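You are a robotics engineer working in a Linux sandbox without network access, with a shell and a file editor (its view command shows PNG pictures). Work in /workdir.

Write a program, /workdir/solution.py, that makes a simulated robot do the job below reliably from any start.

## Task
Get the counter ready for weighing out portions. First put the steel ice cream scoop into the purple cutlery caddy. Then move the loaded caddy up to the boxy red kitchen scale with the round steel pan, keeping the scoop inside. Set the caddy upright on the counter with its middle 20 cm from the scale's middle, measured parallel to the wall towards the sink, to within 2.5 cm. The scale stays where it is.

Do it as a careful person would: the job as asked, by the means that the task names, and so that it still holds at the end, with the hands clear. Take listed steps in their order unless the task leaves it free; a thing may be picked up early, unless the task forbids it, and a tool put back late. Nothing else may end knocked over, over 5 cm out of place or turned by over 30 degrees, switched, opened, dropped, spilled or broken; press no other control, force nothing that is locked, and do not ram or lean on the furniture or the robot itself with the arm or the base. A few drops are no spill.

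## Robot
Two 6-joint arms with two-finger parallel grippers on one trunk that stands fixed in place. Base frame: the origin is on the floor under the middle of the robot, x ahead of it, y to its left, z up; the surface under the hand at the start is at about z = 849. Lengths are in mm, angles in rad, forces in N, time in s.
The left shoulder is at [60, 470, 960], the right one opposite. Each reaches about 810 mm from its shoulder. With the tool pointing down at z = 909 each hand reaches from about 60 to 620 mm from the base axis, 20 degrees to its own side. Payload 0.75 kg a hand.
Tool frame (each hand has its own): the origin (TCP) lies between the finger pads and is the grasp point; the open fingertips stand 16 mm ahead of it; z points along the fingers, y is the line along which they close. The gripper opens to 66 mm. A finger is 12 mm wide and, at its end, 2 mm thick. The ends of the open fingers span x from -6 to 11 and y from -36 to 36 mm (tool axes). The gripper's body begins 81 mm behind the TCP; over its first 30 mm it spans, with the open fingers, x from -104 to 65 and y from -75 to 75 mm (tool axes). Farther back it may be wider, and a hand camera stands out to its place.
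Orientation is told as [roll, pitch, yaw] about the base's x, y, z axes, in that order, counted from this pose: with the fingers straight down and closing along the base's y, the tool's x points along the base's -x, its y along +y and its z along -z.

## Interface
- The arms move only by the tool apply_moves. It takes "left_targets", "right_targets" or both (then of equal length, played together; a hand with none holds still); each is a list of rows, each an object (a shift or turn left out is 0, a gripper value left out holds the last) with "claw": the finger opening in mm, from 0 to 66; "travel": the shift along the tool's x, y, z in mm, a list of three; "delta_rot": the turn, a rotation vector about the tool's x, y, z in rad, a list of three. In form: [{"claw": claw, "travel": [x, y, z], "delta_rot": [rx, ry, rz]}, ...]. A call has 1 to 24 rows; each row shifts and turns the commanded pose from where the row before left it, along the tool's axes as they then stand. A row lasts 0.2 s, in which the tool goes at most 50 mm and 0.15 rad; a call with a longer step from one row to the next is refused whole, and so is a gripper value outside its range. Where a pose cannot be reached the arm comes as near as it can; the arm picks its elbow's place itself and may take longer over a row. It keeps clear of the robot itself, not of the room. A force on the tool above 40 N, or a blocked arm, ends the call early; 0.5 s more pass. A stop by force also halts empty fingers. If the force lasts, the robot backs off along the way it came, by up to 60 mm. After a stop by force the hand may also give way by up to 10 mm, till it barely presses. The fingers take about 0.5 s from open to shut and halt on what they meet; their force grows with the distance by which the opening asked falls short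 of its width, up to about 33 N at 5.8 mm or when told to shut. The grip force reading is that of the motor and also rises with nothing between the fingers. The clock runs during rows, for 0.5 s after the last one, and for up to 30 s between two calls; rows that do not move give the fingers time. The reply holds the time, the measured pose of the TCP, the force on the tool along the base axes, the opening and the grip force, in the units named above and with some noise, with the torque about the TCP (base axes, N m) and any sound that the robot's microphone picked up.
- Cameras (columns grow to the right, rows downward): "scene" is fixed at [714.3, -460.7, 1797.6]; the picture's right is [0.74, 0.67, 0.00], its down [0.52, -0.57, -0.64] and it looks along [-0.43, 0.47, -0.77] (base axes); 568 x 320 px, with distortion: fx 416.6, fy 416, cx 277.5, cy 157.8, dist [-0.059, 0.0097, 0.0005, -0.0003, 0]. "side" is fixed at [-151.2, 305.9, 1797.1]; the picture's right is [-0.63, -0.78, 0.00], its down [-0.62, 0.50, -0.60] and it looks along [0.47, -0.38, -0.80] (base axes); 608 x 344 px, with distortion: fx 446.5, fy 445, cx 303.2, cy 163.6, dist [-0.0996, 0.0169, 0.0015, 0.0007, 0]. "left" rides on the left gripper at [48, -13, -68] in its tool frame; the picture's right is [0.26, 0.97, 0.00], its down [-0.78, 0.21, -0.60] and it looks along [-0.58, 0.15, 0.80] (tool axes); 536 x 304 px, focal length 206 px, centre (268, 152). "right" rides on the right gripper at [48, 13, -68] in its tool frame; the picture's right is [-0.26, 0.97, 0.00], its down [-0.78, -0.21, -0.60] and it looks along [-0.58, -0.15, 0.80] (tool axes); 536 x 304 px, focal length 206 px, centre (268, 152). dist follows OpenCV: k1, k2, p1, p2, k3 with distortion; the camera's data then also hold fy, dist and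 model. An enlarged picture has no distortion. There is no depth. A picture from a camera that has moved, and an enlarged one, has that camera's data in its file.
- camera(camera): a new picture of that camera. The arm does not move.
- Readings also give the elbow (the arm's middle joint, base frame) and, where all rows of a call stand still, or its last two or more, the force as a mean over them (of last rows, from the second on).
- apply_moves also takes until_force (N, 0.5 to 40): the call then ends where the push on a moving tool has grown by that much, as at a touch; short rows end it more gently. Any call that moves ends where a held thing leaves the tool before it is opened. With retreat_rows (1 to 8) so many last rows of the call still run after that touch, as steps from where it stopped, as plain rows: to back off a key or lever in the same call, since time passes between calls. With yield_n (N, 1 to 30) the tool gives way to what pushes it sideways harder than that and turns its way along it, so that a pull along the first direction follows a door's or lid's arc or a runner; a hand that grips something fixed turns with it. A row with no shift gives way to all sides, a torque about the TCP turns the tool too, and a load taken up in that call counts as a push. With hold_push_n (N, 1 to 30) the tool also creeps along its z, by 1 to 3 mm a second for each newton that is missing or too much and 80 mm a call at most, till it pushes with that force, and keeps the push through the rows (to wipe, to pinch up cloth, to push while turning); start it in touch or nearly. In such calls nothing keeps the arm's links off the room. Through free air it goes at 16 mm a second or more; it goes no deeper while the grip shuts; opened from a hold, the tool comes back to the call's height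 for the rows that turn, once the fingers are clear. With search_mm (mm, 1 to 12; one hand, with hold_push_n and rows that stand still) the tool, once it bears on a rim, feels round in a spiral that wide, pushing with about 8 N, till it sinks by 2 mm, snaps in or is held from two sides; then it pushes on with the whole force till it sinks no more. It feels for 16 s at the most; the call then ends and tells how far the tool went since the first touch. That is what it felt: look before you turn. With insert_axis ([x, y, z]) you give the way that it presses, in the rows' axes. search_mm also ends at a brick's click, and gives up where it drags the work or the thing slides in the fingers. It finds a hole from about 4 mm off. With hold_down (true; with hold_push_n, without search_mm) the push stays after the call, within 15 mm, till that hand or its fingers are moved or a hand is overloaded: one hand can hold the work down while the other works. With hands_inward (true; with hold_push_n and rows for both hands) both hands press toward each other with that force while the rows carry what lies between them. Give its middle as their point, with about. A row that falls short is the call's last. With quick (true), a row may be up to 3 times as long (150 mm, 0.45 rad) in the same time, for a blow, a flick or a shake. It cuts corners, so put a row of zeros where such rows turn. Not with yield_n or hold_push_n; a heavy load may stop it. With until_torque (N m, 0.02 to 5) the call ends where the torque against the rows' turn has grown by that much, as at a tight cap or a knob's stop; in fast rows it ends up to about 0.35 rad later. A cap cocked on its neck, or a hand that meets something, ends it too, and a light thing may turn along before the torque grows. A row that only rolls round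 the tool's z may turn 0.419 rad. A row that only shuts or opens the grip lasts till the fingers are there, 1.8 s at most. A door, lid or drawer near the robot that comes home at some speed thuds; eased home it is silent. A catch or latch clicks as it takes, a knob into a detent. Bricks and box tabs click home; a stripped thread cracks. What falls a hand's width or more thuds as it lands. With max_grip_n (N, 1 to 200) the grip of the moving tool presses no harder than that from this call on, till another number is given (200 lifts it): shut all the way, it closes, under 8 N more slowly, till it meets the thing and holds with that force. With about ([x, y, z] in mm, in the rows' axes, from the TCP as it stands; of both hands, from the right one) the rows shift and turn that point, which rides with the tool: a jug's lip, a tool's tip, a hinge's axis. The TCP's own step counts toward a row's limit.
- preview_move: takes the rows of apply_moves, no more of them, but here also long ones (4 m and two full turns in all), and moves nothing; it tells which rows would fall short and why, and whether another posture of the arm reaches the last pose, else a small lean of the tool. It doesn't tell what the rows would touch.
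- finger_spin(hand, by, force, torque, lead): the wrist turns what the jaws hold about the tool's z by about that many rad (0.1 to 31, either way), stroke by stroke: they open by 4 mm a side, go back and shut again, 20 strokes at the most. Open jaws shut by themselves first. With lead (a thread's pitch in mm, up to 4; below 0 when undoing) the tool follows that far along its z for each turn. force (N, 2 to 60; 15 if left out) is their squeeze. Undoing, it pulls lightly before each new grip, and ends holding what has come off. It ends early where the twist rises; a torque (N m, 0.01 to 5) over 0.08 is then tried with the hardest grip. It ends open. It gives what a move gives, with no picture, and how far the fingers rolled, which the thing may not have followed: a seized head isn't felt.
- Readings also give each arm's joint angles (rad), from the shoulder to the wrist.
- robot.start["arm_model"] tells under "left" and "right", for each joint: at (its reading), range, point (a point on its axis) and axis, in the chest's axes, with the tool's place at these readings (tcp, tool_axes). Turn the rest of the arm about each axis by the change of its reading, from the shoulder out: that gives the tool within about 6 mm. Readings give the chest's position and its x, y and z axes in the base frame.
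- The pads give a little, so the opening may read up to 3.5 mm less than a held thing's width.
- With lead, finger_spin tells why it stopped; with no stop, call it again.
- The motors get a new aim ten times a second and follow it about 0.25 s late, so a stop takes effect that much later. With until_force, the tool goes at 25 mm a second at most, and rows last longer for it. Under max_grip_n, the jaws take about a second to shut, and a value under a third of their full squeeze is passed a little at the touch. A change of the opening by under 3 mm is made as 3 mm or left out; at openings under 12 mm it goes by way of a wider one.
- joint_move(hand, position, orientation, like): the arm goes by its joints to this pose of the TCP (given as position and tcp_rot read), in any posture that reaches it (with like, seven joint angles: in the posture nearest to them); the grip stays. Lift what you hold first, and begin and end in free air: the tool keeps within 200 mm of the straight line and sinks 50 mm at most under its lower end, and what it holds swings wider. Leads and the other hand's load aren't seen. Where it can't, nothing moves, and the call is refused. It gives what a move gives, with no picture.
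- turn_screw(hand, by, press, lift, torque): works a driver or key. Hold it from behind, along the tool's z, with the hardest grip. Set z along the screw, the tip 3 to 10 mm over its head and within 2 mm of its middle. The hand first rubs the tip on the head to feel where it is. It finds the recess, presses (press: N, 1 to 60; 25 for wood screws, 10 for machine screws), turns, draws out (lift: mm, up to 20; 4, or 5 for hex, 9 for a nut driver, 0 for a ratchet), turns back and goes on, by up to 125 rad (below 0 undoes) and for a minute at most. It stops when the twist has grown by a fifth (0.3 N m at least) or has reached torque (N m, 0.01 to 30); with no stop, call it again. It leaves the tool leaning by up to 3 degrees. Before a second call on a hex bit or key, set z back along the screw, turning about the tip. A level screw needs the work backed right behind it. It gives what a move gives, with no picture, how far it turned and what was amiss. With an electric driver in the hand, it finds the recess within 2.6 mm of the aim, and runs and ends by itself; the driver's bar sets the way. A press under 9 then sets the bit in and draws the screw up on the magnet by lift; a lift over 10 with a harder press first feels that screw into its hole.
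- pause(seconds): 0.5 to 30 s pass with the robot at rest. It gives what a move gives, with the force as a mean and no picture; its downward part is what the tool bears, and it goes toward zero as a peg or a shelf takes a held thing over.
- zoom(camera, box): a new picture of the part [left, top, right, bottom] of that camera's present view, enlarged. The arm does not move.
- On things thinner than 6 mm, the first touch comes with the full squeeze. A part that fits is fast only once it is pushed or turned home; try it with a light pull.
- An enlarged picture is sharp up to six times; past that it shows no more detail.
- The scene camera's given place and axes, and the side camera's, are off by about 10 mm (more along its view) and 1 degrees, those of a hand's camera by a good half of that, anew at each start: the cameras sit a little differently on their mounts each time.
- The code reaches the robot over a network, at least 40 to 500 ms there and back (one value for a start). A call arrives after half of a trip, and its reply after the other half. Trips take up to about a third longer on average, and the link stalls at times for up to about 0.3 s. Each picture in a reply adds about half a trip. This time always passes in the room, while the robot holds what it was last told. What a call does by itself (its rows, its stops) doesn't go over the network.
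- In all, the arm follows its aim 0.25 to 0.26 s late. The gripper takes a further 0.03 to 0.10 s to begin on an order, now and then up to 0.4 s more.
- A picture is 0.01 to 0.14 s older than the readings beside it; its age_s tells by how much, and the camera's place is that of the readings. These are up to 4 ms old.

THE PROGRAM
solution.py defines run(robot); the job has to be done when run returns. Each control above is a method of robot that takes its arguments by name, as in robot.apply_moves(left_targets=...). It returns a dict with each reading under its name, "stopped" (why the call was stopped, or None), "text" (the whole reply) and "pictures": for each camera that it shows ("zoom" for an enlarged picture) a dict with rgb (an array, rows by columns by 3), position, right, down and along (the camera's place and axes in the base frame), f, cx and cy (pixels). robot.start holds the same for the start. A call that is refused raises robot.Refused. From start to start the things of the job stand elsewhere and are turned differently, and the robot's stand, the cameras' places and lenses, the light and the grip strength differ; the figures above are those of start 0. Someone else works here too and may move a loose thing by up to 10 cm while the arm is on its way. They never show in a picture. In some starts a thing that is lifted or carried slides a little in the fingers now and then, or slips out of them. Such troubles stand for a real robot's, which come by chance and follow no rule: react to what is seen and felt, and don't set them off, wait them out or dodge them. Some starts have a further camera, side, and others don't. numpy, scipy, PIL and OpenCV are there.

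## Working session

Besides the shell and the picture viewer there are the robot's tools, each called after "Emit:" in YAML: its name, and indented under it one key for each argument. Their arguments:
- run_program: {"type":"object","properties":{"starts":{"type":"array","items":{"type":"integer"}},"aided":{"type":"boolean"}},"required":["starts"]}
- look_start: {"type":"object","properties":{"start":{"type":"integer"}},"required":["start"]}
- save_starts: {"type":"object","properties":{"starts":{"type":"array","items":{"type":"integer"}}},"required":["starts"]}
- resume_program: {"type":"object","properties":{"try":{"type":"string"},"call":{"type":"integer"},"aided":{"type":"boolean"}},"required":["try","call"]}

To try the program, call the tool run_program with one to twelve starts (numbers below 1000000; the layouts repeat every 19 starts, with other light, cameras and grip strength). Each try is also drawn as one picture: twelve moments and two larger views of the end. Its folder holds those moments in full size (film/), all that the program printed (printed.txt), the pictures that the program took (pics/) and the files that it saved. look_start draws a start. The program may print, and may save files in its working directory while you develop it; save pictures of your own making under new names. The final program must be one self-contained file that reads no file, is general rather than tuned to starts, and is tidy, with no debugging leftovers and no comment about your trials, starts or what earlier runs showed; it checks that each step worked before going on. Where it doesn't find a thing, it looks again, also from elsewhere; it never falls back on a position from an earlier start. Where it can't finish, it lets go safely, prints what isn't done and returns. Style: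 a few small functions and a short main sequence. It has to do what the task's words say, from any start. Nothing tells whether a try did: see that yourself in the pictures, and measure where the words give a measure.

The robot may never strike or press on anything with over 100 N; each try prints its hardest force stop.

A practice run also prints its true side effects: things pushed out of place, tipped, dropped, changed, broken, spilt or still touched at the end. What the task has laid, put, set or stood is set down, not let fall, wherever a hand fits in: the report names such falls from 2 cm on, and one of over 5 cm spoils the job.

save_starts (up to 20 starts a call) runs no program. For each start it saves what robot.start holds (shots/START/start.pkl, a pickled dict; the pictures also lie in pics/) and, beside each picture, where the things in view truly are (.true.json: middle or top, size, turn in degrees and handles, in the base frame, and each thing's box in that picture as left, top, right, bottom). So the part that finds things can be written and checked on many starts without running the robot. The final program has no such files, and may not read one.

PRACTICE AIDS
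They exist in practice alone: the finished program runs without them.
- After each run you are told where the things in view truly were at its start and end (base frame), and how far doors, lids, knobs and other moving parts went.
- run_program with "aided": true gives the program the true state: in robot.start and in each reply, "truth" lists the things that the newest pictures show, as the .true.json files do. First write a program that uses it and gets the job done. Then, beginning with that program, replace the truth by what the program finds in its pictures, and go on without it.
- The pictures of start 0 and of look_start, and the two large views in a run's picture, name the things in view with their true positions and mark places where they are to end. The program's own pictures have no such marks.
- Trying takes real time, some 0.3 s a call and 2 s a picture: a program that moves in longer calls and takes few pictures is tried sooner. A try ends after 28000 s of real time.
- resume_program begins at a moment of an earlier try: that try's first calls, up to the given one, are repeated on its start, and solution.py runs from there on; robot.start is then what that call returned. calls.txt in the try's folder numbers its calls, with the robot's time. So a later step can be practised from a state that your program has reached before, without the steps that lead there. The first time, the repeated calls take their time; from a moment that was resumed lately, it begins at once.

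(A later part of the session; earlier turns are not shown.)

```bash
cd /workdir; ls; wc -l p1_geom.py p2_hand.py p3_see.py p4_plan.py p5_job.py dev_aided.py main_aided.py; cat p1_geom.py p2_hand.py
```

```text
calib.py
data.py
dev_aided.py
dump.py
lib0.py
log.txt
main0.py
main_aided.py
mont.py
p1_geom.py
p2_hand.py
p3_see.py
p4_plan.py
p5_job.py
pics
runs
see0.py
shots
solution.py
start0
t1.py
t2.py
t3.py
t4.py
t5.py
v
viz.py
   98 p1_geom.py
  138 p2_hand.py
   88 p3_see.py
  136 p4_plan.py
  158 p5_job.py
   38 dev_aided.py
   38 main_aided.py
  694 total
"""Put the ice cream scoop into the cutlery caddy, then set the caddy beside the scale.

Lengths are in mm and angles in rad. A pose is a 4x4 matrix in the base frame, and the
place of a thing on the counter is (x, y, yaw).
"""
import cv2
import numpy as np
from scipy.optimize import least_squares
from scipy.spatial.transform import Rotation, Slerp

COUNTER_Z, COUNTER_DEPTH = 849.0, 530.0
RIM_Z, CADDY_HALF = COUNTER_Z + 132.0, np.array([66.0, 43.5])
AXIS_Z = COUNTER_Z + 13.0           # axis of the lying scoop; its x runs from handle to bowl
BOWL_X, BOWL_R = 71.0, 24.0
GOAL_OFFSET = np.array([0.0, 200.0])  # from the scale's middle along the wall, towards the sink
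UPPER_ARM, FOREARM, WRIST_TO_TCP, ARM_CRANK = 305.9, 300.0, 200.0, 0.197
OPEN = 66.0


class Mishap(Exception):
    """A step went wrong; it may be tried again."""


# ---------------------------------------------------------------- geometry

def grid(*axes):
    return [a.ravel() for a in np.meshgrid(*axes, indexing="ij")]


def turn(rotvec):
    return Rotation.from_rotvec(rotvec).as_matrix()


def frame(x=0.0, y=0.0, z=0.0, roll=0.0, pitch=0.0, yaw=0.0):
    """A pose, or an array of poses where the arguments are arrays."""
    v = np.stack(np.broadcast_arrays(x, y, z, roll, pitch, yaw), -1).astype(float)
    pose = np.tile(np.eye(4), v.shape[:-1] + (1, 1))
    angles = v[..., 3:].reshape(-1, 3)
    pose[..., :3, :3] = Rotation.from_euler("xyz", angles).as_matrix().reshape(v.shape[:-1] + (3, 3))
    pose[..., :3, 3] = v[..., :3]
    return pose


def standing(place, z=0.0):
    return frame(place[0], place[1], z, yaw=place[2])


def moved(pose, points):
    return points @ np.swapaxes(pose[..., :3, :3], -1, -2) + pose[..., None, :3, 3]


def balls(xs, ys, zs, radius=0.0):
    """Rows of (x, y, z, radius), from which bodies are made for clearance checks."""
    return np.column_stack(grid(xs, ys, zs, [radius])).astype(float)


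def carried(body, grip):
    """A held thing's body in the tool frame; grip is the tool's pose in the thing's frame."""
    points = moved(np.linalg.inv(grip), body[:, :3])
    return np.concatenate([points, np.broadcast_to(body[:, 3:], points.shape[:-1] + (1,))], -1)


def rounded_ring(half_x, half_y, radius, z):
    corner, angle = grid(np.arange(4) * np.pi / 2, np.linspace(0, np.pi / 2, 5))
    side_x, side_y = np.sign(np.cos(corner + np.pi / 4)), np.sign(np.sin(corner + np.pi / 4))
    return np.column_stack([(half_x - radius) * side_x + radius * np.cos(corner + angle),
                            (half_y - radius) * side_y + radius * np.sin(corner + angle),
                            np.full(len(angle), z)])


def solid(place, half_x, half_y, low, high, radius=0.0):
    """An obstacle: an upright box with rounded upright edges."""
    half = np.array([half_x - radius, half_y - radius, (high - low) / 2])
    return np.linalg.inv(standing(place, (low + high) / 2)), half, radius


def clearance(points, radii, solids):
    """The least gap between the balls (last axis) and the solids; below 0 where they overlap."""
    gap = np.full(points.shape[:-2], np.inf)
    for inverse, half, radius in solids:
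        d = np.abs(points @ inverse[:3, :3].T + inverse[:3, 3]) - half
        side = np.hypot(np.maximum(d[..., 0], 0), np.maximum(d[..., 1], 0)) - radius
        side += np.minimum(np.maximum(d[..., 0], d[..., 1]), 0)
        apart = np.hypot(np.maximum(side, 0), np.maximum(d[..., 2], 0))
        apart += np.minimum(np.maximum(side, d[..., 2]), 0)
        gap = np.minimum(gap, (apart - radii).min(-1))
    return gap


DOWN = frame(pitch=np.pi)
PALM = np.vstack([balls([-35, 35], [-70, -35, 0, 35, 70], [-86], 6),
                  balls([-90, -55], [-15, 15], [-96, -125], 15),
                  balls([48], [-15, 15], [-68, -100], 16),
                  balls([0], [0], [-125, -165], 42)])
FINGERS = np.vstack([balls([2], [-30, 30], [10], 5), balls([0], [-38, 38], [-20, -50], 10)])
FINGER_ENDS = balls([-6, 11], [-20, 20], [16])[:, :3]
SCOOP_BODY = np.vstack([balls([-82, -50, -15, 20], [0], [0], 13), balls([BOWL_X], [0], [0], BOWL_R)])
CADDY_BODY = balls([-58, 0, 58], [-36, 0, 36], [COUNTER_Z + 60, RIM_Z - 10], 9)


# ---------------------------------------------------------------- arms

class Hand:
    """One arm: its kinematics, its moves and its camera."""

    def __init__(self, robot, side):
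        self.robot, self.side, self.reading = robot, side, robot.start
        shoulder = robot.start["arm_model"][side]["point"][1]
        self.shoulder = np.add(robot.start["chest position"], shoulder)
        self.skew = np.zeros(3)   # true orientation against the read one, as last seen
        self.aim = self.read_pose()
        pic = robot.start["pictures"][side]
        self.lens = {key: pic[key] for key in ("f", "cx", "cy", "rgb")}
        self.mount = np.linalg.inv(self.aim) @ camera_pose(pic)

    def read_pose(self):
        return frame(*self.reading[self.side + "_position"], *self.reading[self.side + "_tcp_rot"]) @ DOWN

    def pose(self):
        pose = self.read_pose()
        pose[:3, :3] = turn(self.skew) @ pose[:3, :3]
        return pose

    def width(self):
        return self.reading[self.side + "_width"]

    def joints(self, tool):
        """Joint angles for tool poses, and how far inside the arm's range they are (about mm)."""
        wrist = tool[..., :3, 3] - WRIST_TO_TCP * tool[..., :3, 2] - self.shoulder
        span = np.linalg.norm(wrist, axis=-1)
        waist = np.arctan2(wrist[..., 1], wrist[..., 0])
        slope = np.arccos(wrist[..., 2] / span)
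        upper, fore = (np.arccos(np.clip((a * a + span ** 2 - b * b) / (2 * a * span), -1, 1))
                       for a, b in ((UPPER_ARM, FOREARM), (FOREARM, UPPER_ARM)))
        m = np.swapaxes(frame(pitch=slope + fore, yaw=waist), -1, -2) @ tool
        q = np.stack([waist, slope - upper, slope + fore, np.arctan2(m[..., 1, 2], m[..., 0, 2]),
                      np.arccos(np.clip(m[..., 2, 2], -1, 1)), np.arctan2(m[..., 2, 1], -m[..., 2, 0])], -1)
        to_stops = np.minimum(q - [-1.6, -1.0, -9, -2.2, 0.2, -3.05], [1.6, 1.22 + ARM_CRANK, 9, 2.2, 2.2, 3.05] - q)
        return q, np.minimum(UPPER_ARM + FOREARM - span, 200 * to_stops.min(-1))

    def links(self, q):
        """Elbow, wrist and tool pose for joint angles."""
        q = np.moveaxis(q, -1, 0)
        elbow = self.shoulder + UPPER_ARM * frame(pitch=q[1], yaw=q[0])[..., :3, 2]
        forearm = frame(pitch=q[2], yaw=q[0])
        wrist = elbow + FOREARM * forearm[..., :3, 2]
        tool = forearm @ frame(pitch=q[4], yaw=q[3]) @ frame(yaw=q[5])
        tool[..., :3, 3] = wrist + WRIST_TO_TCP * tool[..., :3, 2]
        return elbow, wrist, tool

    def room(self, q, solids, extra=FINGERS):
        """Clearance of forearm, gripper and further balls in the tool frame from the solids."""
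        elbow, wrist, tool = self.links(q)
        forearm = np.stack([elbow + t * (wrist - elbow) for t in (0, 0.25, 0.5, 0.75, 1)], -2)
        gap = np.minimum(clearance(forearm, 35, solids), clearance(moved(tool, PALM[:, :3]), PALM[:, 3], solids))
        if extra is not None:
            gap = np.minimum(gap, clearance(moved(tool, extra[..., :3]), extra[..., 3], solids))
        return gap

    def margin(self, tools, solids, extra=FINGERS):
        """How safely the tool poses can be taken: the lesser of joint range and clearance."""
        q, margin = self.joints(tools)
        ok = margin > 0
        if ok.any():
            margin[ok] = np.minimum(margin[ok], self.room(q[ok], solids, extra))
        return margin

    def send(self, rows):
        """Play rows; returns why they were stopped, if they were."""
        for first in range(0, len(rows), 24):
            self.reading = self.robot.apply_moves(**{self.side + "_targets": rows[first:first + 24]})
            if self.reading["stopped"]:
                self.aim = self.read_pose()
                raise Mishap(self.reading["stopped"])

    def follow(self, path, step=30.0):
        """Lead the commanded pose through the poses of path, by at most step mm a row."""
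        path = np.concatenate([self.aim[None], np.reshape(path, (-1, 4, 4))])
        points, turns = path[:, :3, 3], Rotation.from_matrix(path[:, :3, :3])
        lengths = np.maximum(np.linalg.norm(np.diff(points, axis=0), axis=1),
                             230 * (turns[:-1].inv() * turns[1:]).magnitude())
        marks = np.r_[0, np.cumsum(lengths + 1e-6)]
        stops = np.linspace(0, marks[-1], int(marks[-1] / step) + 2)
        points = np.column_stack([np.interp(stops, marks, axis) for axis in points.T])
        turns = Slerp(marks, turns)(stops)
        shifts = turns[:-1].inv().apply(np.diff(points, axis=0))
        twists = (turns[:-1].inv() * turns[1:]).as_rotvec()
        self.aim = path[-1]
        self.send([{"travel": s.tolist(), "delta_rot": t.tolist()} for s, t in zip(shifts, twists)] + [{}])

    def nudge(self, goal, step=15.0):
        """Move by what the measured pose lacks of goal, which makes up for sag and friction."""
        pose, aim = self.pose(), self.aim.copy()
        aim[:3, :3] = goal[:3, :3] @ pose[:3, :3].T @ aim[:3, :3]
        aim[:3, 3] = goal[:3, 3] + np.clip(aim[:3, 3] - pose[:3, 3], -35, 35)
        self.follow(aim, step)

    def settle(self, goal, within=3.0):
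        for _ in range(4):
            if np.linalg.norm(self.pose()[:3, 3] - goal[:3, 3]) < within:
                break
            self.nudge(goal)

    def swing(self, goal, solids, extra=FINGERS, step=35.0):
        """Go to goal along the curve in joint space that keeps best clear of the solids."""
        start, end = self.joints(self.aim)[0], self.joints(goal)[0]
        rng = np.random.default_rng(0)
        bends = rng.normal(size=(300, 1, 6)) * [0.5, 0.7, 0.7, 0.5, 0.5, 0.5] * np.linspace(0, 1, 300)[:, None, None]
        t = np.linspace(0, 1, 21)[:, None]
        q = start + t * (end - start) + 4 * t * (1 - t) * bends
        tools = self.links(q)[2]
        gap, slack = self.room(q, solids, extra), self.joints(tools)[1]
        cost = (np.maximum(45 - gap, 0) ** 2 + 4 * np.maximum(15 - slack, 0) ** 2).sum(1) + 600 * (bends ** 2).sum((1, 2))
        best = cost.argmin()
        if gap[best].min() < min(0, gap[best, 0] - 5):
            raise Mishap("no clear way for the %s arm" % self.side)
        self.follow(tools[best, 1:], step)

    def touch_down(self, goal, deepest):
        """From about goal's height, creep down till the tool stops sinking; at most deepest below it."""
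        for _ in range(12):
            before = self.pose()[2, 3]
            if before < goal[2, 3] - deepest:
                return
            self.follow(frame(z=-5) @ self.aim)
            if before - self.pose()[2, 3] < 1.0 and before < goal[2, 3] + 8:
                return

    def claw(self, opening):
        self.send([{"claw": opening}, {}, {}])

    def picture(self):
        """A picture from the hand's camera, with the camera's orientation set right."""
        pic = prepared(self.robot.camera(camera=self.side)["pictures"][self.side], self.side)
        self.skew = camera_skew(pic, self.skew)
        return skewed(pic, self.skew)
```

```bash
cd /workdir; cat p3_see.py p4_plan.py
```

```text
# ---------------------------------------------------------------- seeing

# Where the open fingers may show in the left hand's picture; the right one is its mirror image.
FINGER_OUTLINES = ([(0, 88), (215, 70), (218, 110), (135, 304), (0, 304)],
                   [(325, 135), (345, 110), (536, 175), (536, 304), (350, 304)])
# Points whose hull is the coloured part of each thing, in the thing's own frame.
HULLS = {"caddy": np.vstack([rounded_ring(64, 41.7, 9, COUNTER_Z), rounded_ring(67, 44.3, 9, RIM_Z)]),
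         "scale": np.vstack([rounded_ring(75, 75, 14, COUNTER_Z + 4), rounded_ring(68, 68, 14, COUNTER_Z + 156)]),
         "cloth": np.array([(x, y, z) for y in (-138, 138) for x, z in
                            ((-130, 1040), (-95, 1085), (-40, 1120), (30, 1134), (156, 1126))], float)}


def camera_pose(pic):
    pose = np.eye(4)
    pose[:3] = np.column_stack([pic["right"], pic["down"], pic["along"], pic["position"]])
    return pose


def prepared(pic, camera):
    """The picture with its camera's pose and a mask of the pixels that no finger hides."""
    clear = np.zeros(pic["rgb"].shape[:2], np.uint8)
    clear[2:-2, 2:-2] = 1
    if camera in ("left", "right"):
        cv2.fillPoly(clear, [np.int32(outline) for outline in FINGER_OUTLINES], 0)
    return dict(pic, pose=camera_pose(pic), clear=(clear[:, ::-1] if camera == "right" else clear) > 0)


def skewed(pic, rotvec, lift=0.0):
    """The picture with its camera turned about the point where the fingers meet, and lifted."""
    pose = pic["pose"].copy()
    pivot = pose[:3, 3] + 85 * pose[:3, 2]
    pose[:3, :3] = turn(rotvec) @ pose[:3, :3]
    pose[:3, 3] = pivot - 85 * pose[:3, 2] + [0, 0, lift]
    return dict(pic, pose=pose)


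def project(pic, points):
    local = (points - pic["pose"][..., None, :3, 3]) @ pic["pose"][..., :3, :3]
    u = np.clip(local[..., :2] / np.maximum(local[..., 2:], 1.0), -5, 5)
    if "dist" in pic:
        r2 = np.minimum((u * u).sum(-1, keepdims=True), 1.5)
        u = u * (1 + pic["dist"][0] * r2 + pic["dist"][1] * r2 * r2)
    return u * [pic["f"], pic.get("fy", pic["f"])] + [pic["cx"] - 0.5, pic["cy"] - 0.5]


def rays(pic, pixels):
    u = (pixels + 0.5 - np.array([pic["cx"], pic["cy"]])) / pic["f"]
    ray = np.concatenate([u, np.ones(u.shape[:-1] + (1,))], -1) @ pic["pose"][:3, :3].T
    return ray / np.linalg.norm(ray, axis=-1, keepdims=True)


def sample(image, pixels):
    """The image's values at the pixels; zero outside it."""
    u, v = np.moveaxis(np.rint(pixels).astype(int), -1, 0)
    inside = (u >= 0) & (v >= 0) & (u < image.shape[1]) & (v < image.shape[0])
    values = image[v * inside, u * inside]
    values[~inside] = 0
    return values


def camera_skew(pic, expected):
    """The camera's error of orientation, from the room's edges along and across the wall and upright."""
    grey = cv2.cvtColor(pic["rgb"], cv2.COLOR_RGB2GRAY)
    grey = np.clip(150 * np.sqrt(grey / (np.median(grey) + 1)), 0, 255).astype(np.uint8)
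    lines = cv2.createLineSegmentDetector(0, 0.9, 0.6, 1.0).detect(grey)[0]
    if lines is None:
        return expected
    lines = lines.reshape(-1, 2, 2).astype(float)
    length = np.linalg.norm(lines[:, 1] - lines[:, 0], axis=1)
    keep = (length > 18) & sample(pic["clear"], lines.mean(1))
    lines, length = lines[keep], length[keep]
    normal = np.cross(rays(pic, lines[:, 0]), rays(pic, lines[:, 1]))
    normal /= np.linalg.norm(normal, axis=1, keepdims=True)
    middle = rays(pic, lines.mean(1))

    def misfit(skew, slack):
        back = turn(skew).T
        off = np.abs(normal @ back) / np.sqrt(np.maximum(1 - (middle @ back) ** 2, 0.05))
        off = off.min(1) / (slack * np.hypot(0.003, 0.4 / length))
        return np.r_[off * np.sqrt(np.minimum(length, 120) / 25 / (1 + off * off / 2)), (skew - expected) / 0.03]

    fits = []
    for start in expected + 0.05 * np.vstack([np.zeros(3), np.eye(3), -np.eye(3)]):
        rough = least_squares(misfit, start, args=(3,), x_scale=0.01, max_nfev=25)
        fits.append(least_squares(misfit, rough.x, args=(1,), x_scale=0.01, max_nfev=25))
    return min(fits, key=lambda fit: fit.cost).x


# ---------------------------------------------------------------- planning

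ENOUGH = 40.0   # a margin above this makes a plan no better
LEAST = 8.0     # a plan needs this margin


def scoop_grips(along):
    """Tool poses in the scoop's frame that take it by the handle, and a cost for each."""
    x, lean, roll, flip = grid(along, np.radians([-40, -30, -15, 0, 15, 30, 40]), np.radians([-10, 0, 10]), [0, np.pi])
    grips = frame(x, roll=roll) @ frame(pitch=lean) @ frame(yaw=flip) @ DOWN
    grips[:, 2, 3] = COUNTER_Z - AXIS_Z - moved(grips, FINGER_ENDS)[..., 2].min(1)
    return grips, 10 * np.abs(lean) + 30 * np.abs(roll)


def hover(tool, back=60.0):
    return tool @ frame(z=-back)


def pick_margin(hand, tools, solids):
    return np.minimum(hand.margin(tools, solids, None), hand.margin(hover(tools), solids))


def ways_in(caddy):
    """Ways of the scoop, bowl first, into the caddy: poses above, halfway and at the bottom, and a cost."""
    lean, spin = grid(np.radians([-22, -11, 0, 11, 22]), np.radians(np.arange(0, 360, 15)))
    upended = frame(pitch=np.pi / 2 - lean) @ frame(roll=spin) @ frame(-BOWL_X)
    bowl = [frame(0 * lean, z=RIM_Z + BOWL_R + 25), frame(15 * lean, z=RIM_Z - 40), frame(60 * lean, z=COUNTER_Z + BOWL_R + 4)]
    return np.stack([standing(caddy) @ b @ upended for b in bowl], 1), 20 * (np.radians(22) - np.abs(lean))


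def best_way_in(cell, hand, grips):
    """For each grip the best way into the caddy, as tool poses, and its merit."""
    ways, cost = ways_in(cell.places["caddy"])
    tools = ways[None] @ grips[:, None, None]
    margin = hand.margin(tools, cell.solids(hand), FINGERS * [1, 0.7, 1, 1] - [0, 0, 0, 15]).min(2)
    merit = np.where(margin > LEAST, np.minimum(margin, ENOUGH) - cost, -np.inf)
    return tools[np.arange(len(grips)), merit.argmax(1)], merit.max(1)


def plan_scoop(cell):
    """(hand, grip, spot): spot is None if this grip puts the scoop in, else where to lay it for a better one."""
    scoop = standing(cell.places["scoop"], AXIS_Z)
    edge, (x, y, yaw) = cell.edge, grid(np.arange(70, 330, 30), np.arange(-300, 240, 30), np.radians(np.arange(0, 360, 20)))
    spots = frame(edge + x, y, AXIS_Z, yaw=yaw)
    body = moved(spots, SCOOP_BODY[:, :3])
    free = clearance(body + [0, 0, 60], SCOOP_BODY[:, 3], cell.solids()) > 35
    spots = np.concatenate([scoop[None], spots[free & (body[..., 0].min(1) > edge + 45)]])
    grips, cost = scoop_grips([-64])
    merit = []
    for hand in cell.hands:
        way_in = best_way_in(cell, hand, grips)[1]
        margin = np.full((len(spots), len(grips)), -np.inf)
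        margin[:, way_in > -np.inf] = pick_margin(hand, spots[:, None] @ grips[way_in > -np.inf], cell.solids(hand))
        merit.append(np.where(margin > LEAST, np.minimum(margin, way_in + 10) + 0.2 * way_in - cost, -np.inf))
    merit = np.array(merit)
    side, grip = np.unravel_index(merit[:, 0].argmax(), merit[:, 0].shape)
    best, plan = merit[side, 0, grip], (cell.hands[side], grips[grip], None)
    onward = merit.max((0, 2))
    good = np.argsort(-onward)[:400]
    grips, cost = scoop_grips([-45, -15])
    for hand in cell.hands:
        solids = cell.solids(hand)
        here = pick_margin(hand, scoop @ grips, solids)
        for grip in np.argsort(cost - np.minimum(here, ENOUGH))[:16]:
            margin = np.minimum(pick_margin(hand, spots[good] @ grips[grip], solids), min(here[grip], ENOUGH))
            way = np.linalg.norm(spots[good, :3, 3] - scoop[:3, 3], axis=1)
            total = np.where(margin > LEAST, np.minimum(margin - cost[grip], onward[good]) + 0.2 * onward[good] - way / 60 - 22, -np.inf)
            if total.max() > best:
                best, plan = total.max(), (hand, grips[grip], spots[good[total.argmax()]])
    if best == -np.inf:
        raise Mishap("the scoop can't be brought to the caddy from where it lies")
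    return plan


def caddy_grips():
    """Tool poses in the caddy's frame that pinch one of its walls, and a cost for each."""
    walls = [(x, y * CADDY_HALF[1], 0) for y in (-1, 1) for x in (-30, -15, 0, 15, 30)]
    walls += [(x * CADDY_HALF[0], y, np.pi / 2) for x in (-1, 1) for y in (-12, 0, 12)]
    wall, lean, flip = grid(np.arange(len(walls)), np.radians(np.arange(-50, 51, 10)), [0, np.pi])
    x, y, yaw = np.array(walls)[wall].T
    grips = frame(x, y, RIM_Z - 14, pitch=lean, yaw=yaw) @ frame(yaw=flip) @ DOWN
    return grips, 12 * np.abs(lean) + np.where(yaw == 0, 0.3 * np.abs(x), 10 + 0.3 * np.abs(y))


def carry_path(start, end, count):
    """Poses of the caddy on a straight, level way from one place to another."""
    x, y, yaw = np.moveaxis(np.linspace(start, end, count), -1, 0)
    return frame(x, y, 28.0, yaw=yaw)


def plan_caddy(cell, goal):
    """(hand, grip, place): place is the goal, or the nearest to it that one grip can bring the caddy."""
    caddy = cell.places["caddy"]
    grips, cost = caddy_grips()
    tools = standing(caddy) @ grips
    gap = clearance(moved(tools, FINGERS[:, :3] * [1, 0.7, 1]), FINGERS[:, 3], cell.handle_solids()) + 10
    square = np.round(caddy[2] / np.pi) * np.pi
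    for share in (1.0, 0.75, 0.5, 0.25):
        best, plan = -np.inf, None
        for hand in cell.hands:
            here = np.minimum(hand.margin(np.stack([tools, hover(tools)]), cell.solids(hand), None).min(0), gap)
            ok = np.flatnonzero(here > LEAST)
            others = cell.solids(hand, without="caddy")
            for yaw in np.radians([0, -20, 20, -45, 45, -70, 70, -90, 90]) if len(ok) else ():
                place = np.r_[caddy[:2] + share * (goal - caddy[:2]), square + yaw]
                path, there = carry_path(caddy, place, 7), standing(place) @ grips[ok]
                margin = hand.margin(np.concatenate([path[:, None] @ grips[ok], [there, hover(there)]]), others, None)
                passing = clearance(moved(path, CADDY_BODY[:, :3]), CADDY_BODY[:, 3], others).min() + 10
                margin = np.minimum(np.minimum(margin.min(0), here[ok]), passing)
                merit = np.where(margin > LEAST, np.minimum(margin, ENOUGH) - cost[ok] - 15 * abs(yaw), -np.inf)
                if merit.max() > best:
                    best, plan = merit.max(), (hand, grips[ok[merit.argmax()]], place)
        if plan:
            return plan
    raise Mishap("the caddy can't be taken where it stands")


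def view_pose(cell, hand, points, steepness=0.9):
    """A near and safe tool pose from which the hand's camera sees the points clear of the fingers."""
    middle = points.mean(0)
    bearing = np.arctan2(*(middle - hand.shoulder)[1::-1])
    yaw, tilt, distance, ahead = grid(bearing + np.radians(np.arange(-75, 76, 15)), np.radians(np.arange(-10, 61, 10)),
                                      np.arange(300, 760, 40), [0.22, 0.32, 0.45])
    tools = frame(pitch=-tilt, yaw=yaw) @ DOWN
    sight = moved(tools, np.array([[0.0, 0, 1]]))[:, 0] - ahead[:, None] * tools[:, :3, 0]
    sight /= np.linalg.norm(sight, axis=1, keepdims=True)
    tools[:, :3, 3] = middle - distance[:, None] * sight - moved(tools, hand.mount[None, :3, 3])[:, 0]
    clear = cv2.erode(prepared(dict(hand.robot.start["pictures"][hand.side]), hand.side)["clear"].astype(np.uint8), np.ones((21, 21)))
    seen = sample(clear, project(dict(hand.lens, pose=tools @ hand.mount), points)).mean(1)
    solids = cell.solids(hand)
    line = middle - np.linspace(0.3, 1, 8)[:, None] * (distance[:, None] * sight)[:, None]
    margin = np.minimum(hand.margin(tools, solids), clearance(line, 0, solids) + 10)
    merit = np.minimum(margin, 60) + 150 * seen - distance / 8 - 40 * np.abs(np.arcsin(-sight[:, 2]) - steepness)
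    return tools[np.where(margin > 15, merit, merit - 1000).argmax()]
```

```bash
cd /workdir; cat p5_job.py dev_aided.py main_aided.py
```

```text
# ---------------------------------------------------------------- the job

class Cell:
    """The two hands and what is known of the counter."""

    def __init__(self, robot):
        self.robot = robot
        self.hands = [Hand(robot, "left"), Hand(robot, "right")]
        self.places = {}
        self.edge = None     # x of the counter's front edge
        self.handle = None   # points of the scoop's handle in the caddy's frame, once it stands there

    def other(self, hand):
        return self.hands[hand is self.hands[0]]

    def nearest(self, place):
        return min(self.hands, key=lambda hand: np.linalg.norm(hand.shoulder[:2] - place[:2]))

    def handle_solids(self):
        if self.handle is None:
            return []
        points = moved(standing(self.places["caddy"]), self.handle)
        return [solid((x, y, 0), 13, 13, z - 13, z + 13, 13) for x, y, z in points]

    def solids(self, hand=None, without=None):
        """What the hand has to keep clear of."""
        wall = self.edge + COUNTER_DEPTH
        solids = [solid((wall - 1000, 0, 0), 1000, 2000, 0, COUNTER_Z - 15), solid((wall + 200, 0, 0), 200, 2000, 0, 2000),
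                  solid((-100, 0, 0), 290, 600, 0, 915)]
        if "cloth" in self.places:
            drainer = self.places["cloth"] + [45, 10, 0]
            solids += [solid(drainer, 195, 192, 0, 1045, 30), solid(drainer + [25, 0, 0], 170, 192, 0, 1135, 30)]
        if "scale" in self.places:
            scale = self.places["scale"]
            solids += [solid(scale, 78, 84, 0, 1020, 10), solid(scale, 102, 102, 1025, 1062, 102)]
        if "caddy" in self.places and without != "caddy":
            solids += [solid(self.places["caddy"], *(CADDY_HALF + 1.5), 0, RIM_Z, 8)] + self.handle_solids()[-1:]
        return solids

    def arm_solids(self, hand):
        elbow, wrist, tool = hand.links(hand.joints(hand.aim)[0])
        palm = moved(tool, np.array([[0.0, 0, -100]]))[0]
        parts = ((elbow, 50), ((elbow + wrist) / 2, 60), (wrist, 60), (palm, 95), (tool[:3, 3], 45))
        return [solid((x, y, 0), r, r, z - r, z + r, r) for (x, y, z), r in parts]

    def go(self, hand, tool, extra=FINGERS, step=35.0):
        hand.swing(tool, self.solids(hand) + self.arm_solids(self.other(hand)), extra, step)

    def park(self, hand):
        inward = -np.sign(hand.shoulder[1])
        pose = frame(*(hand.shoulder + [190, inward * 90, 230]), pitch=-0.6, yaw=inward * 0.7) @ DOWN
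        if np.linalg.norm(hand.aim - pose) > 1:
            self.go(hand, pose)

    def look_at(self, hand, points, steepness=0.9):
        self.park(self.other(hand))
        self.go(hand, view_pose(self, hand, points, steepness))
        return hand.picture()


def outline_of(cell, name):
    return moved(standing(cell.places[name]), HULLS[name])


def pick_scoop(cell, hand, grip):
    cell.park(cell.other(hand))
    cell.look_at(hand, moved(standing(cell.places["scoop"], AXIS_Z), SCOOP_BODY[:, :3]), 1.2)
    note("look scoop", hand)
    tool = standing(cell.places["scoop"], AXIS_Z) @ grip
    cell.go(hand, hover(tool))
    hand.settle(hover(tool), 4)
    hand.picture(); note("hover scoop", hand)
    if refresh(cell, "scoop"): raise Mishap("moved")
    hand.claw(52)
    hand.nudge(hover(tool, 20))
    hand.nudge(frame(z=4) @ tool)
    hand.touch_down(tool, 10)
    note("down", hand)
    hand.claw(0)
    note("shut", hand)
    if not 18 < hand.width() < 33:
        raise Mishap("the fingers didn't close on the scoop's handle")
    hand.nudge(hover(tool, 70))
    note("lifted", hand)


def lay_scoop(cell, hand, grip, spot):
    tool = spot @ grip
    cell.go(hand, hover(tool), np.vstack([FINGERS, carried(SCOOP_BODY, grip)]), 25)
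    hand.settle(hover(tool), 5)
    note("above spot", hand)
    hand.nudge(hover(tool, 20))
    hand.nudge(frame(z=4) @ tool)
    hand.touch_down(tool, 10)
    note("laid", hand)
    hand.claw(50)
    hand.nudge(hover(tool, 70))
    hand.claw(OPEN)
    note("let go", hand)


def insert_scoop(cell, hand, grip):
    watcher = cell.other(hand)
    watcher.picture(); note("watch before", watcher)
    refresh(cell, "caddy")
    way = best_way_in(cell, hand, grip[None])[0][0]
    cell.go(hand, way[0], np.vstack([FINGERS, carried(SCOOP_BODY, grip)]), 25)
    hand.settle(way[0], 4)
    watcher.picture(); note("watch", watcher)
    note("above caddy", hand)
    if refresh(cell, "caddy"):
        way = best_way_in(cell, hand, grip[None])[0][0]
        cell.go(hand, way[0], np.vstack([FINGERS, carried(SCOOP_BODY, grip)]), 25)
        hand.settle(way[0], 4)
    hand.nudge(way[1])
    hand.nudge(frame(z=10) @ way[2])
    hand.touch_down(way[2], 8)
    watcher.picture(); note("watch in", watcher)
    note("in", hand)
    hand.claw(45)
    note("let go", hand)
    hand.nudge(frame(z=25) @ hover(hand.pose(), 55))
    hand.claw(OPEN)
    note("back", hand)


def move_caddy(cell, hand, grip, place):
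    cell.park(cell.other(hand))
    caddy = cell.places["caddy"]
    tool = standing(caddy) @ grip
    cell.go(hand, hover(tool))
    hand.settle(hover(tool), 4)
    hand.picture(); note("hover caddy", hand)
    if refresh(cell, "caddy"): raise Mishap("moved")
    hand.claw(44)
    hand.nudge(hover(tool, 20))
    hand.settle(tool, 4)
    note("at wall", hand)
    hand.claw(0)
    hand.robot.camera(camera=hand.side); note("pinched", hand)
    path = carry_path(caddy, place, int(np.linalg.norm((place - caddy) * [1, 1, 120]) / 60) + 2) @ grip
    hand.settle(path[0], 8)
    note("lifted", hand)
    for pose in path[1:]:
        hand.nudge(pose)
    hand.settle(path[-1], 4)
    hand.robot.camera(camera=hand.side); note("carried", hand)
    tool = standing(place) @ grip
    hand.nudge(frame(z=6) @ tool)
    hand.touch_down(tool, 10)
    note("set", hand)
    hand.claw(40)
    hand.nudge(hover(hand.pose(), 65))
    hand.claw(OPEN)
    cell.places["caddy"] = place
    note("let go", hand)


import pickle, time, traceback
LOG=[]; TRUE={}; PICS={}; NCALL=[0]
NAMES={'scoop':'ice cream scoop','caddy':'purple cutlery caddy','scale':'scale pan','cloth':'blue dish cloth'}
TXT=open('log.txt','w')
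def say(*a): print(*a,file=TXT,flush=True)
class Spy:
    def __init__(s,r): s.r=r; s.start=r.start; s.Refused=r.Refused; s.take(r.start)
    def take(s,res):
        for t in res.get('truth',[]): TRUE[t['name']]=t
        for k,p in res['pictures'].items(): PICS[k]=p
        if 't' in res: s.last=res
    def __getattr__(s,n):
        def f(**k):
            res=getattr(s.r,n)(**k); NCALL[0]+=1; s.take(res)
            if res['stopped']: say('   STOP',res['stopped'][:150],res['left_contact_force'],res['right_contact_force'])
            for key in res:
                if any(w in key for w in('sound','heard','short')): say('   ',key,res[key])
            return res
        return f
def true_place(n):
    t=TRUE[NAMES[n]]; return np.array([*t['centre'][:2],np.radians(t.get('yaw',0))])
def refresh(cell,n):
    p=true_place(n); d=np.linalg.norm(p[:2]-cell.places[n][:2]); cell.places[n]=p
    if d>8: say('   MOVED',n,d)
    return d>8
def note(tag,hand):
    r=hand.reading; P=hand.pose(); s=TRUE.get(NAMES['scoop']); c=TRUE.get(NAMES['caddy'])
    LOG.append(dict(tag=tag,side=hand.side,pic=PICS.pop(hand.side,None),pose=hand.read_pose(),aim=hand.aim,skew=hand.skew,T=dict(TRUE),call=NCALL[0],
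       other=[(h.read_pose(),h.skew) for h in CELL[0].hands]))
    x=''
    if s and c:
        loc=lambda t:np.round(np.linalg.inv(P)[:3]@np.r_[t['centre'],1]).astype(int).tolist()
        x=f"scoop {s['centre']} y{s['yaw']} t{s['tilt']} z{s['foot_top_z']} in tool {loc(s)} | caddy {c['centre']} y{c['yaw']} t{c['tilt']}"
    say(f"{NCALL[0]:3d} {tag:12s} {hand.side[0]} p{np.round(P[:3,3]).astype(int).tolist()} lag{np.round(P[:3,3]-hand.aim[:3,3]).astype(int).tolist()} sk{np.degrees(hand.skew).round(1).tolist()} F{np.linalg.norm(r[hand.side+'_contact_force']):.0f} w{hand.width():.1f}/{r[hand.side+'_finger_force']:.0f} {x}".replace('.0,',',').replace('.0]',']').replace(', ',','))
CELL=[]
def describe(grip): return np.round(grip[:3,3]).tolist(),np.round(grip[:3,2],2).tolist(),np.round(grip[:3,0],2).tolist()
def run(robot):
    robot=Spy(robot); cell=Cell(robot); CELL.append(cell); cell.edge=260
    try:
        L,R=cell.hands
        for h in cell.hands:
            cell.park(h); h.picture(); note('park',h)
        cell.go(L,frame(250,470,1200,pitch=-.6)@DOWN); L.picture(); note('cloth',L)
        if NAMES['scale'] not in TRUE:
            cell.go(R,frame(250,-470,1200,pitch=-.6)@DOWN); R.picture(); note('scale',R)
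        for n in NAMES: cell.places[n]=true_place(n)
        cell.edge=cell.places['cloth'][0]-331
        cell.look_at(R,outline_of(cell,'scale')); note('look scale',R)
        for k in range(5):
            refresh(cell,'scoop'); refresh(cell,'caddy')
            t=time.time(); hand,grip,spot=plan_scoop(cell); say('plan',hand.side,describe(grip),None if spot is None else np.round(spot[:2,[3,0]],1).tolist(),round(time.time()-t,1))
            try:
                if spot is None: cell.look_at(hand,outline_of(cell,'caddy')); note('look caddy',hand)
                pick_scoop(cell,hand,grip)
                if spot is None: insert_scoop(cell,hand,grip); break
                lay_scoop(cell,hand,grip,spot)
            except Mishap as e:
                say('MISHAP',e); hand.claw(OPEN); hand.nudge(hover(hand.pose(),50))
        for k in range(4):
            refresh(cell,'caddy'); refresh(cell,'scale')
            s=TRUE[NAMES['scoop']]; c=np.array(s['centre']); top=s['foot_top_z'][1]
            u=-np.array([np.cos(np.radians(s['yaw'])),np.sin(np.radians(s['yaw']))]); dz=top-12-c[2]; u=np.r_[u*np.sqrt(max(83**2-dz**2,0)),dz]
            cell.handle=moved(np.linalg.inv(standing(cell.places['caddy'])),c+np.linspace(0,1,5)[:,None]*u)
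            h=cell.nearest(cell.places['caddy']); cell.look_at(h,outline_of(cell,'caddy'),1.2); note('look loaded',h)
            goal=cell.places['scale'][:2]+GOAL_OFFSET
            if np.linalg.norm(goal-cell.places['caddy'][:2])<15: break
            t=time.time(); hand,grip,place=plan_caddy(cell,goal); say('plan',hand.side,describe(grip),place.round(2),round(time.time()-t,1))
            try: move_caddy(cell,hand,grip,place)
            except Mishap as e:
                say('MISHAP',e); hand.claw(OPEN); hand.nudge(hover(hand.pose(),60))
        cell.look_at(R,np.vstack([outline_of(cell,'scale'),outline_of(cell,'caddy')])); note('look pair',R)
        cell.park(R)
    except Exception: traceback.print_exc()
    pickle.dump(LOG,open('log.pkl','wb'))
```

```bash
cd /workdir; cat p1_geom.py p2_hand.py p3_see.py p4_plan.py p5_job.py dev_aided.py main_aided.py > solution.py; python -c "import ast;ast.parse(open('solution.py').read())"; cat see0.py
```

```text
import numpy as np, cv2
from scipy.optimize import least_squares
from scipy.spatial.transform import Rotation as Rot
def rv(v): return Rot.from_rotvec(v).as_matrix()
def project(pic, points):
    c = (points - pic["position"]) @ np.array([pic["right"], pic["down"], pic["along"]]).T
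    u = np.clip(c[..., :2] / np.maximum(c[..., 2:], 1.0), -5, 5)
    if "dist" in pic:
        r2 = np.minimum((u * u).sum(-1, keepdims=True), 1.5)
        u = u * (1 + pic["dist"][0] * r2 + pic["dist"][1] * r2 * r2)
    return u * [pic["f"], pic.get("fy", pic["f"])] + [pic["cx"] - 0.5, pic["cy"] - 0.5]
def on_plane(pic, px, z):
    u=(np.asarray(px,float)+0.5-[pic["cx"],pic["cy"]])/pic["f"]
    ray=pic["along"]+u[0]*pic["right"]+u[1]*pic["down"]
    return pic["position"]+ray*(z-pic["position"][2])/min(ray[2],-1e-3)
FINGERS=[[(0,88),(215,70),(218,110),(135,304),(0,304)],[(325,135),(345,110),(536,175),(536,304),(350,304)]]
def clear_view(pic,name):
    m=np.zeros(pic['rgb'].shape[:2],np.uint8); m[2:-2,2:-2]=1
    if name in('left','right'):
        for P in FINGERS:
            P=(np.array(P,float)-[268,152])/205.7*[1 if name=='left' else -1,1]*pic['f']+[pic['cx'],pic['cy']]
            cv2.fillPoly(m,[P.astype(np.int32)],0)
    return m>0
def tinted(pic,colour):
    r,g,b=cv2.GaussianBlur(pic['rgb'].astype(np.float32),(0,0),0.7).transpose(2,0,1)
    if colour=='purple': return (np.minimum(r,b)-g)/(np.maximum(r,b)+10)>0.17
    if colour=='red': return (r-np.maximum(g,b))/(r+10)>0.5
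    return (b-np.maximum(r,g))/(b+10)>0.33
def outlines(pic,colour,name):
    m=cv2.morphologyEx(tinted(pic,colour).astype(np.uint8),cv2.MORPH_OPEN,np.ones((2,2),np.uint8),anchor=(-1,-1)) if 0 else tinted(pic,colour).astype(np.uint8)
    m=cv2.morphologyEx(m,cv2.MORPH_CLOSE,np.ones((3,3),np.uint8))
    ok=clear_view(pic,name); out=[]
    for c in sorted(cv2.findContours(m,cv2.RETR_EXTERNAL,cv2.CHAIN_APPROX_NONE)[0],key=cv2.contourArea)[::-1][:3]:
        if cv2.contourArea(c)<150: break
        p=c[:,0].astype(float)
        k=(outside(p,p)>-1.5-len(p)/400)&ok[c[:,0,1],c[:,0,0]]
        if k.sum()>20: out.append((p[k],p.mean(0),cv2.contourArea(c)))
    return out
def outside(px,model):
    h=model[cv2.convexHull(model.astype(np.float32),returnPoints=False)[:,0]]
    e=np.roll(h,-1,0)-h; n=np.c_[e[:,1],-e[:,0]]/np.maximum(np.hypot(*e.T),1e-9)[:,None]
    return (px@n.T-(h*n).sum(1)).max(1)
def rounded(a,b,r,z):
    t=np.radians(np.arange(4)[:,None]*90+np.arange(0,91,22.5)).ravel(); m=np.radians(np.repeat(np.arange(4)*90+45,5))
    return np.c_[(a-r)*np.sign(np.cos(m))+r*np.cos(t),(b-r)*np.sign(np.sin(m))+r*np.sin(t),np.full(20,z)]
def placed(shape,pose): return shape@rv([0,0,pose[2]]).T+[pose[0],pose[1],0]
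def skewed(pic,v):
    R=rv(v[:3]); piv=pic['position']+85*pic['along']
    return dict(pic,position=piv+R@(pic['position']-piv)+[0,0,v[3]],**{k:R@pic[k] for k in('right','down','along')})
def fit(pic,items,rs=0.035,zs=8):
    def res(v):
        cam=skewed(pic,v[:4]); out=[v[:3]/rs,v[3:4]/zs]
        for i,(shape,px,_) in enumerate(items):
            d=outside(px,project(cam,placed(shape,v[4+3*i:7+3*i])))+0.5
            out.append(np.sign(d)*np.sqrt(np.log1p(d*d))*np.sqrt(60/len(px)))
        return np.concatenate(out)
    v0=np.r_[np.zeros(4),np.ravel([g for _,_,g in items])]
    s=least_squares(res,v0,x_scale=[.01]*3+[3]+[3,3,.03]*len(items),max_nfev=40)
    return s.x,2*s.cost
def room_lines(pic,name):
    grey=cv2.cvtColor(pic['rgb'],cv2.COLOR_RGB2GRAY).astype(np.float32)
    grey=(255*np.sqrt(np.minimum(grey/(2.5*np.median(grey)+1),1))).astype(np.uint8) if 0 else np.clip(100*np.sqrt(grey/np.median(grey))*1.5,0,255).astype(np.uint8)
    seg=cv2.createLineSegmentDetector(0,0.9,0.6,1.0).detect(grey)[0].reshape(-1,2,2).astype(float)
    ok=clear_view(pic,name); mid=seg.mean(1).round().astype(int).clip(0,np.array(ok.shape[::-1])-1)
    L=np.linalg.norm(seg[:,1]-seg[:,0],axis=1)
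    k=(L>18)&ok[mid[:,1],mid[:,0]]
    return seg[k],L[k]
def level(pic,name,dbg=False):
    seg,L=room_lines(pic,name)
    u=(seg+0.5-[pic['cx'],pic['cy']])/pic['f']
    rays=np.concatenate([u,np.ones((len(u),2,1))],-1)@np.array([pic['right'],pic['down'],pic['along']])
    rays/=np.linalg.norm(rays,axis=-1,keepdims=True)
    mid=rays.sum(1); mid/=np.linalg.norm(mid,axis=1,keepdims=True)
    n=np.cross(rays[:,0],rays[:,1]); n/=np.linalg.norm(n,axis=1,keepdims=True)
    sig=np.hypot(0.003,0.4/L)
    def off(v):
        R=rv(v); return (np.abs(n@R.T)/np.sqrt(np.maximum(1-(mid@R.T)**2,.05)))
    w=np.minimum(L,120)/50
    def res(v,k):
        d=off(v).min(1)/(sig*k)
        return np.r_[np.sqrt(4*w*d*d/(1+d*d/2)/2),v/0.035]
    best=None
    for v in np.vstack([np.zeros(3),np.eye(3)*.05,-np.eye(3)*.05]):
        for k in(3,1): s=least_squares(res,v,args=(k,),x_scale=.01,max_nfev=25); v=s.x
        if best is None or s.cost<best.cost: best=s
    v=best.x
    o=off(v); inl=o.min(1)<2*sig; ax=o.argmin(1)
    J=np.cross(n@rv(v).T,np.eye(3)[ax])[inl]/sig[inl,None]
    cov=np.linalg.inv(J.T@J/2+np.eye(3)/.035**2)
    if dbg: return v,cov,seg,inl,ax
    return v,cov
def top_view(pic,ok,xs,ys,z):
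    X,Y=np.meshgrid(xs,ys,indexing='ij'); uv=project(pic,np.dstack([X,Y,np.full_like(X,z)])).astype(np.float32)
    return cv2.remap(pic['rgb'],uv,None,cv2.INTER_LINEAR), cv2.remap(ok.astype(np.uint8),uv,None,cv2.INTER_NEAREST)>0
def scoop_stencil(yaw,res):
    g=np.arange(-120,120.1,res); x,y=np.meshgrid(g,g,indexing='ij')
    a,b=x*np.cos(yaw)+y*np.sin(yaw),y*np.cos(yaw)-x*np.sin(yaw)
    s=np.clip(a,-84,50)
    handle=np.hypot(a-s,b)-np.interp(s,[-84,-45,-15,15,50],[11,14,12,8.5,8]); bowl=np.hypot(a-71,b)-24
    d=np.minimum(handle,bowl); inside=d<0; ring=(d>3)&(d<17)
    return (inside/inside.sum()-ring/ring.sum()).astype(np.float32)
def steel_map(pic,ok,xs,ys,res):
    rgb,seen=top_view(pic,ok,xs,ys,862)
    k=int(90/res)|1
    fill=np.where(seen[...,None],rgb,np.median(rgb[seen],axis=0).astype(np.uint8))
    rel=np.log((cv2.GaussianBlur(rgb.astype(np.float32),(0,0),1.2/res)+8)/(cv2.medianBlur(fill,k)+8.))
    lift=rel[...,2]+0.7*(rel[...,2]-rel[...,0])
    g=rel.mean(-1).astype(np.float32)
    kk=np.ones((int(6/res)|1,)*2,np.uint8)
    busy=cv2.morphologyEx(g,cv2.MORPH_GRADIENT,kk)
    busy=cv2.erode(cv2.morphologyEx(busy,cv2.MORPH_CLOSE,np.ones((int(10/res)|1,)*2,np.uint8)),kk)
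    fg=np.clip(np.maximum(lift/0.35,busy/0.45),0,1)
    return ((fg-0.45)*seen).astype(np.float32),seen
def match_scoop(pic,ok,lo,hi,yaws,res):
    xs,ys=np.arange(lo[0]-120,hi[0]+120,res),np.arange(lo[1]-120,hi[1]+120,res)
    m,seen=steel_map(pic,ok,xs,ys,res)
    best=(-1,)
    for yaw in yaws:
        st=scoop_stencil(yaw,res); sc=cv2.matchTemplate(m,st,cv2.TM_CCORR)
        i,j=np.unravel_index(sc.argmax(),sc.shape)
        if sc[i,j]>best[0]: best=(sc[i,j],np.array([xs[i]+120,ys[j]+120,yaw]),(np.abs(st)*seen[i:i+len(st),j:j+len(st)]).sum()/2)
    return best+(m,)
```

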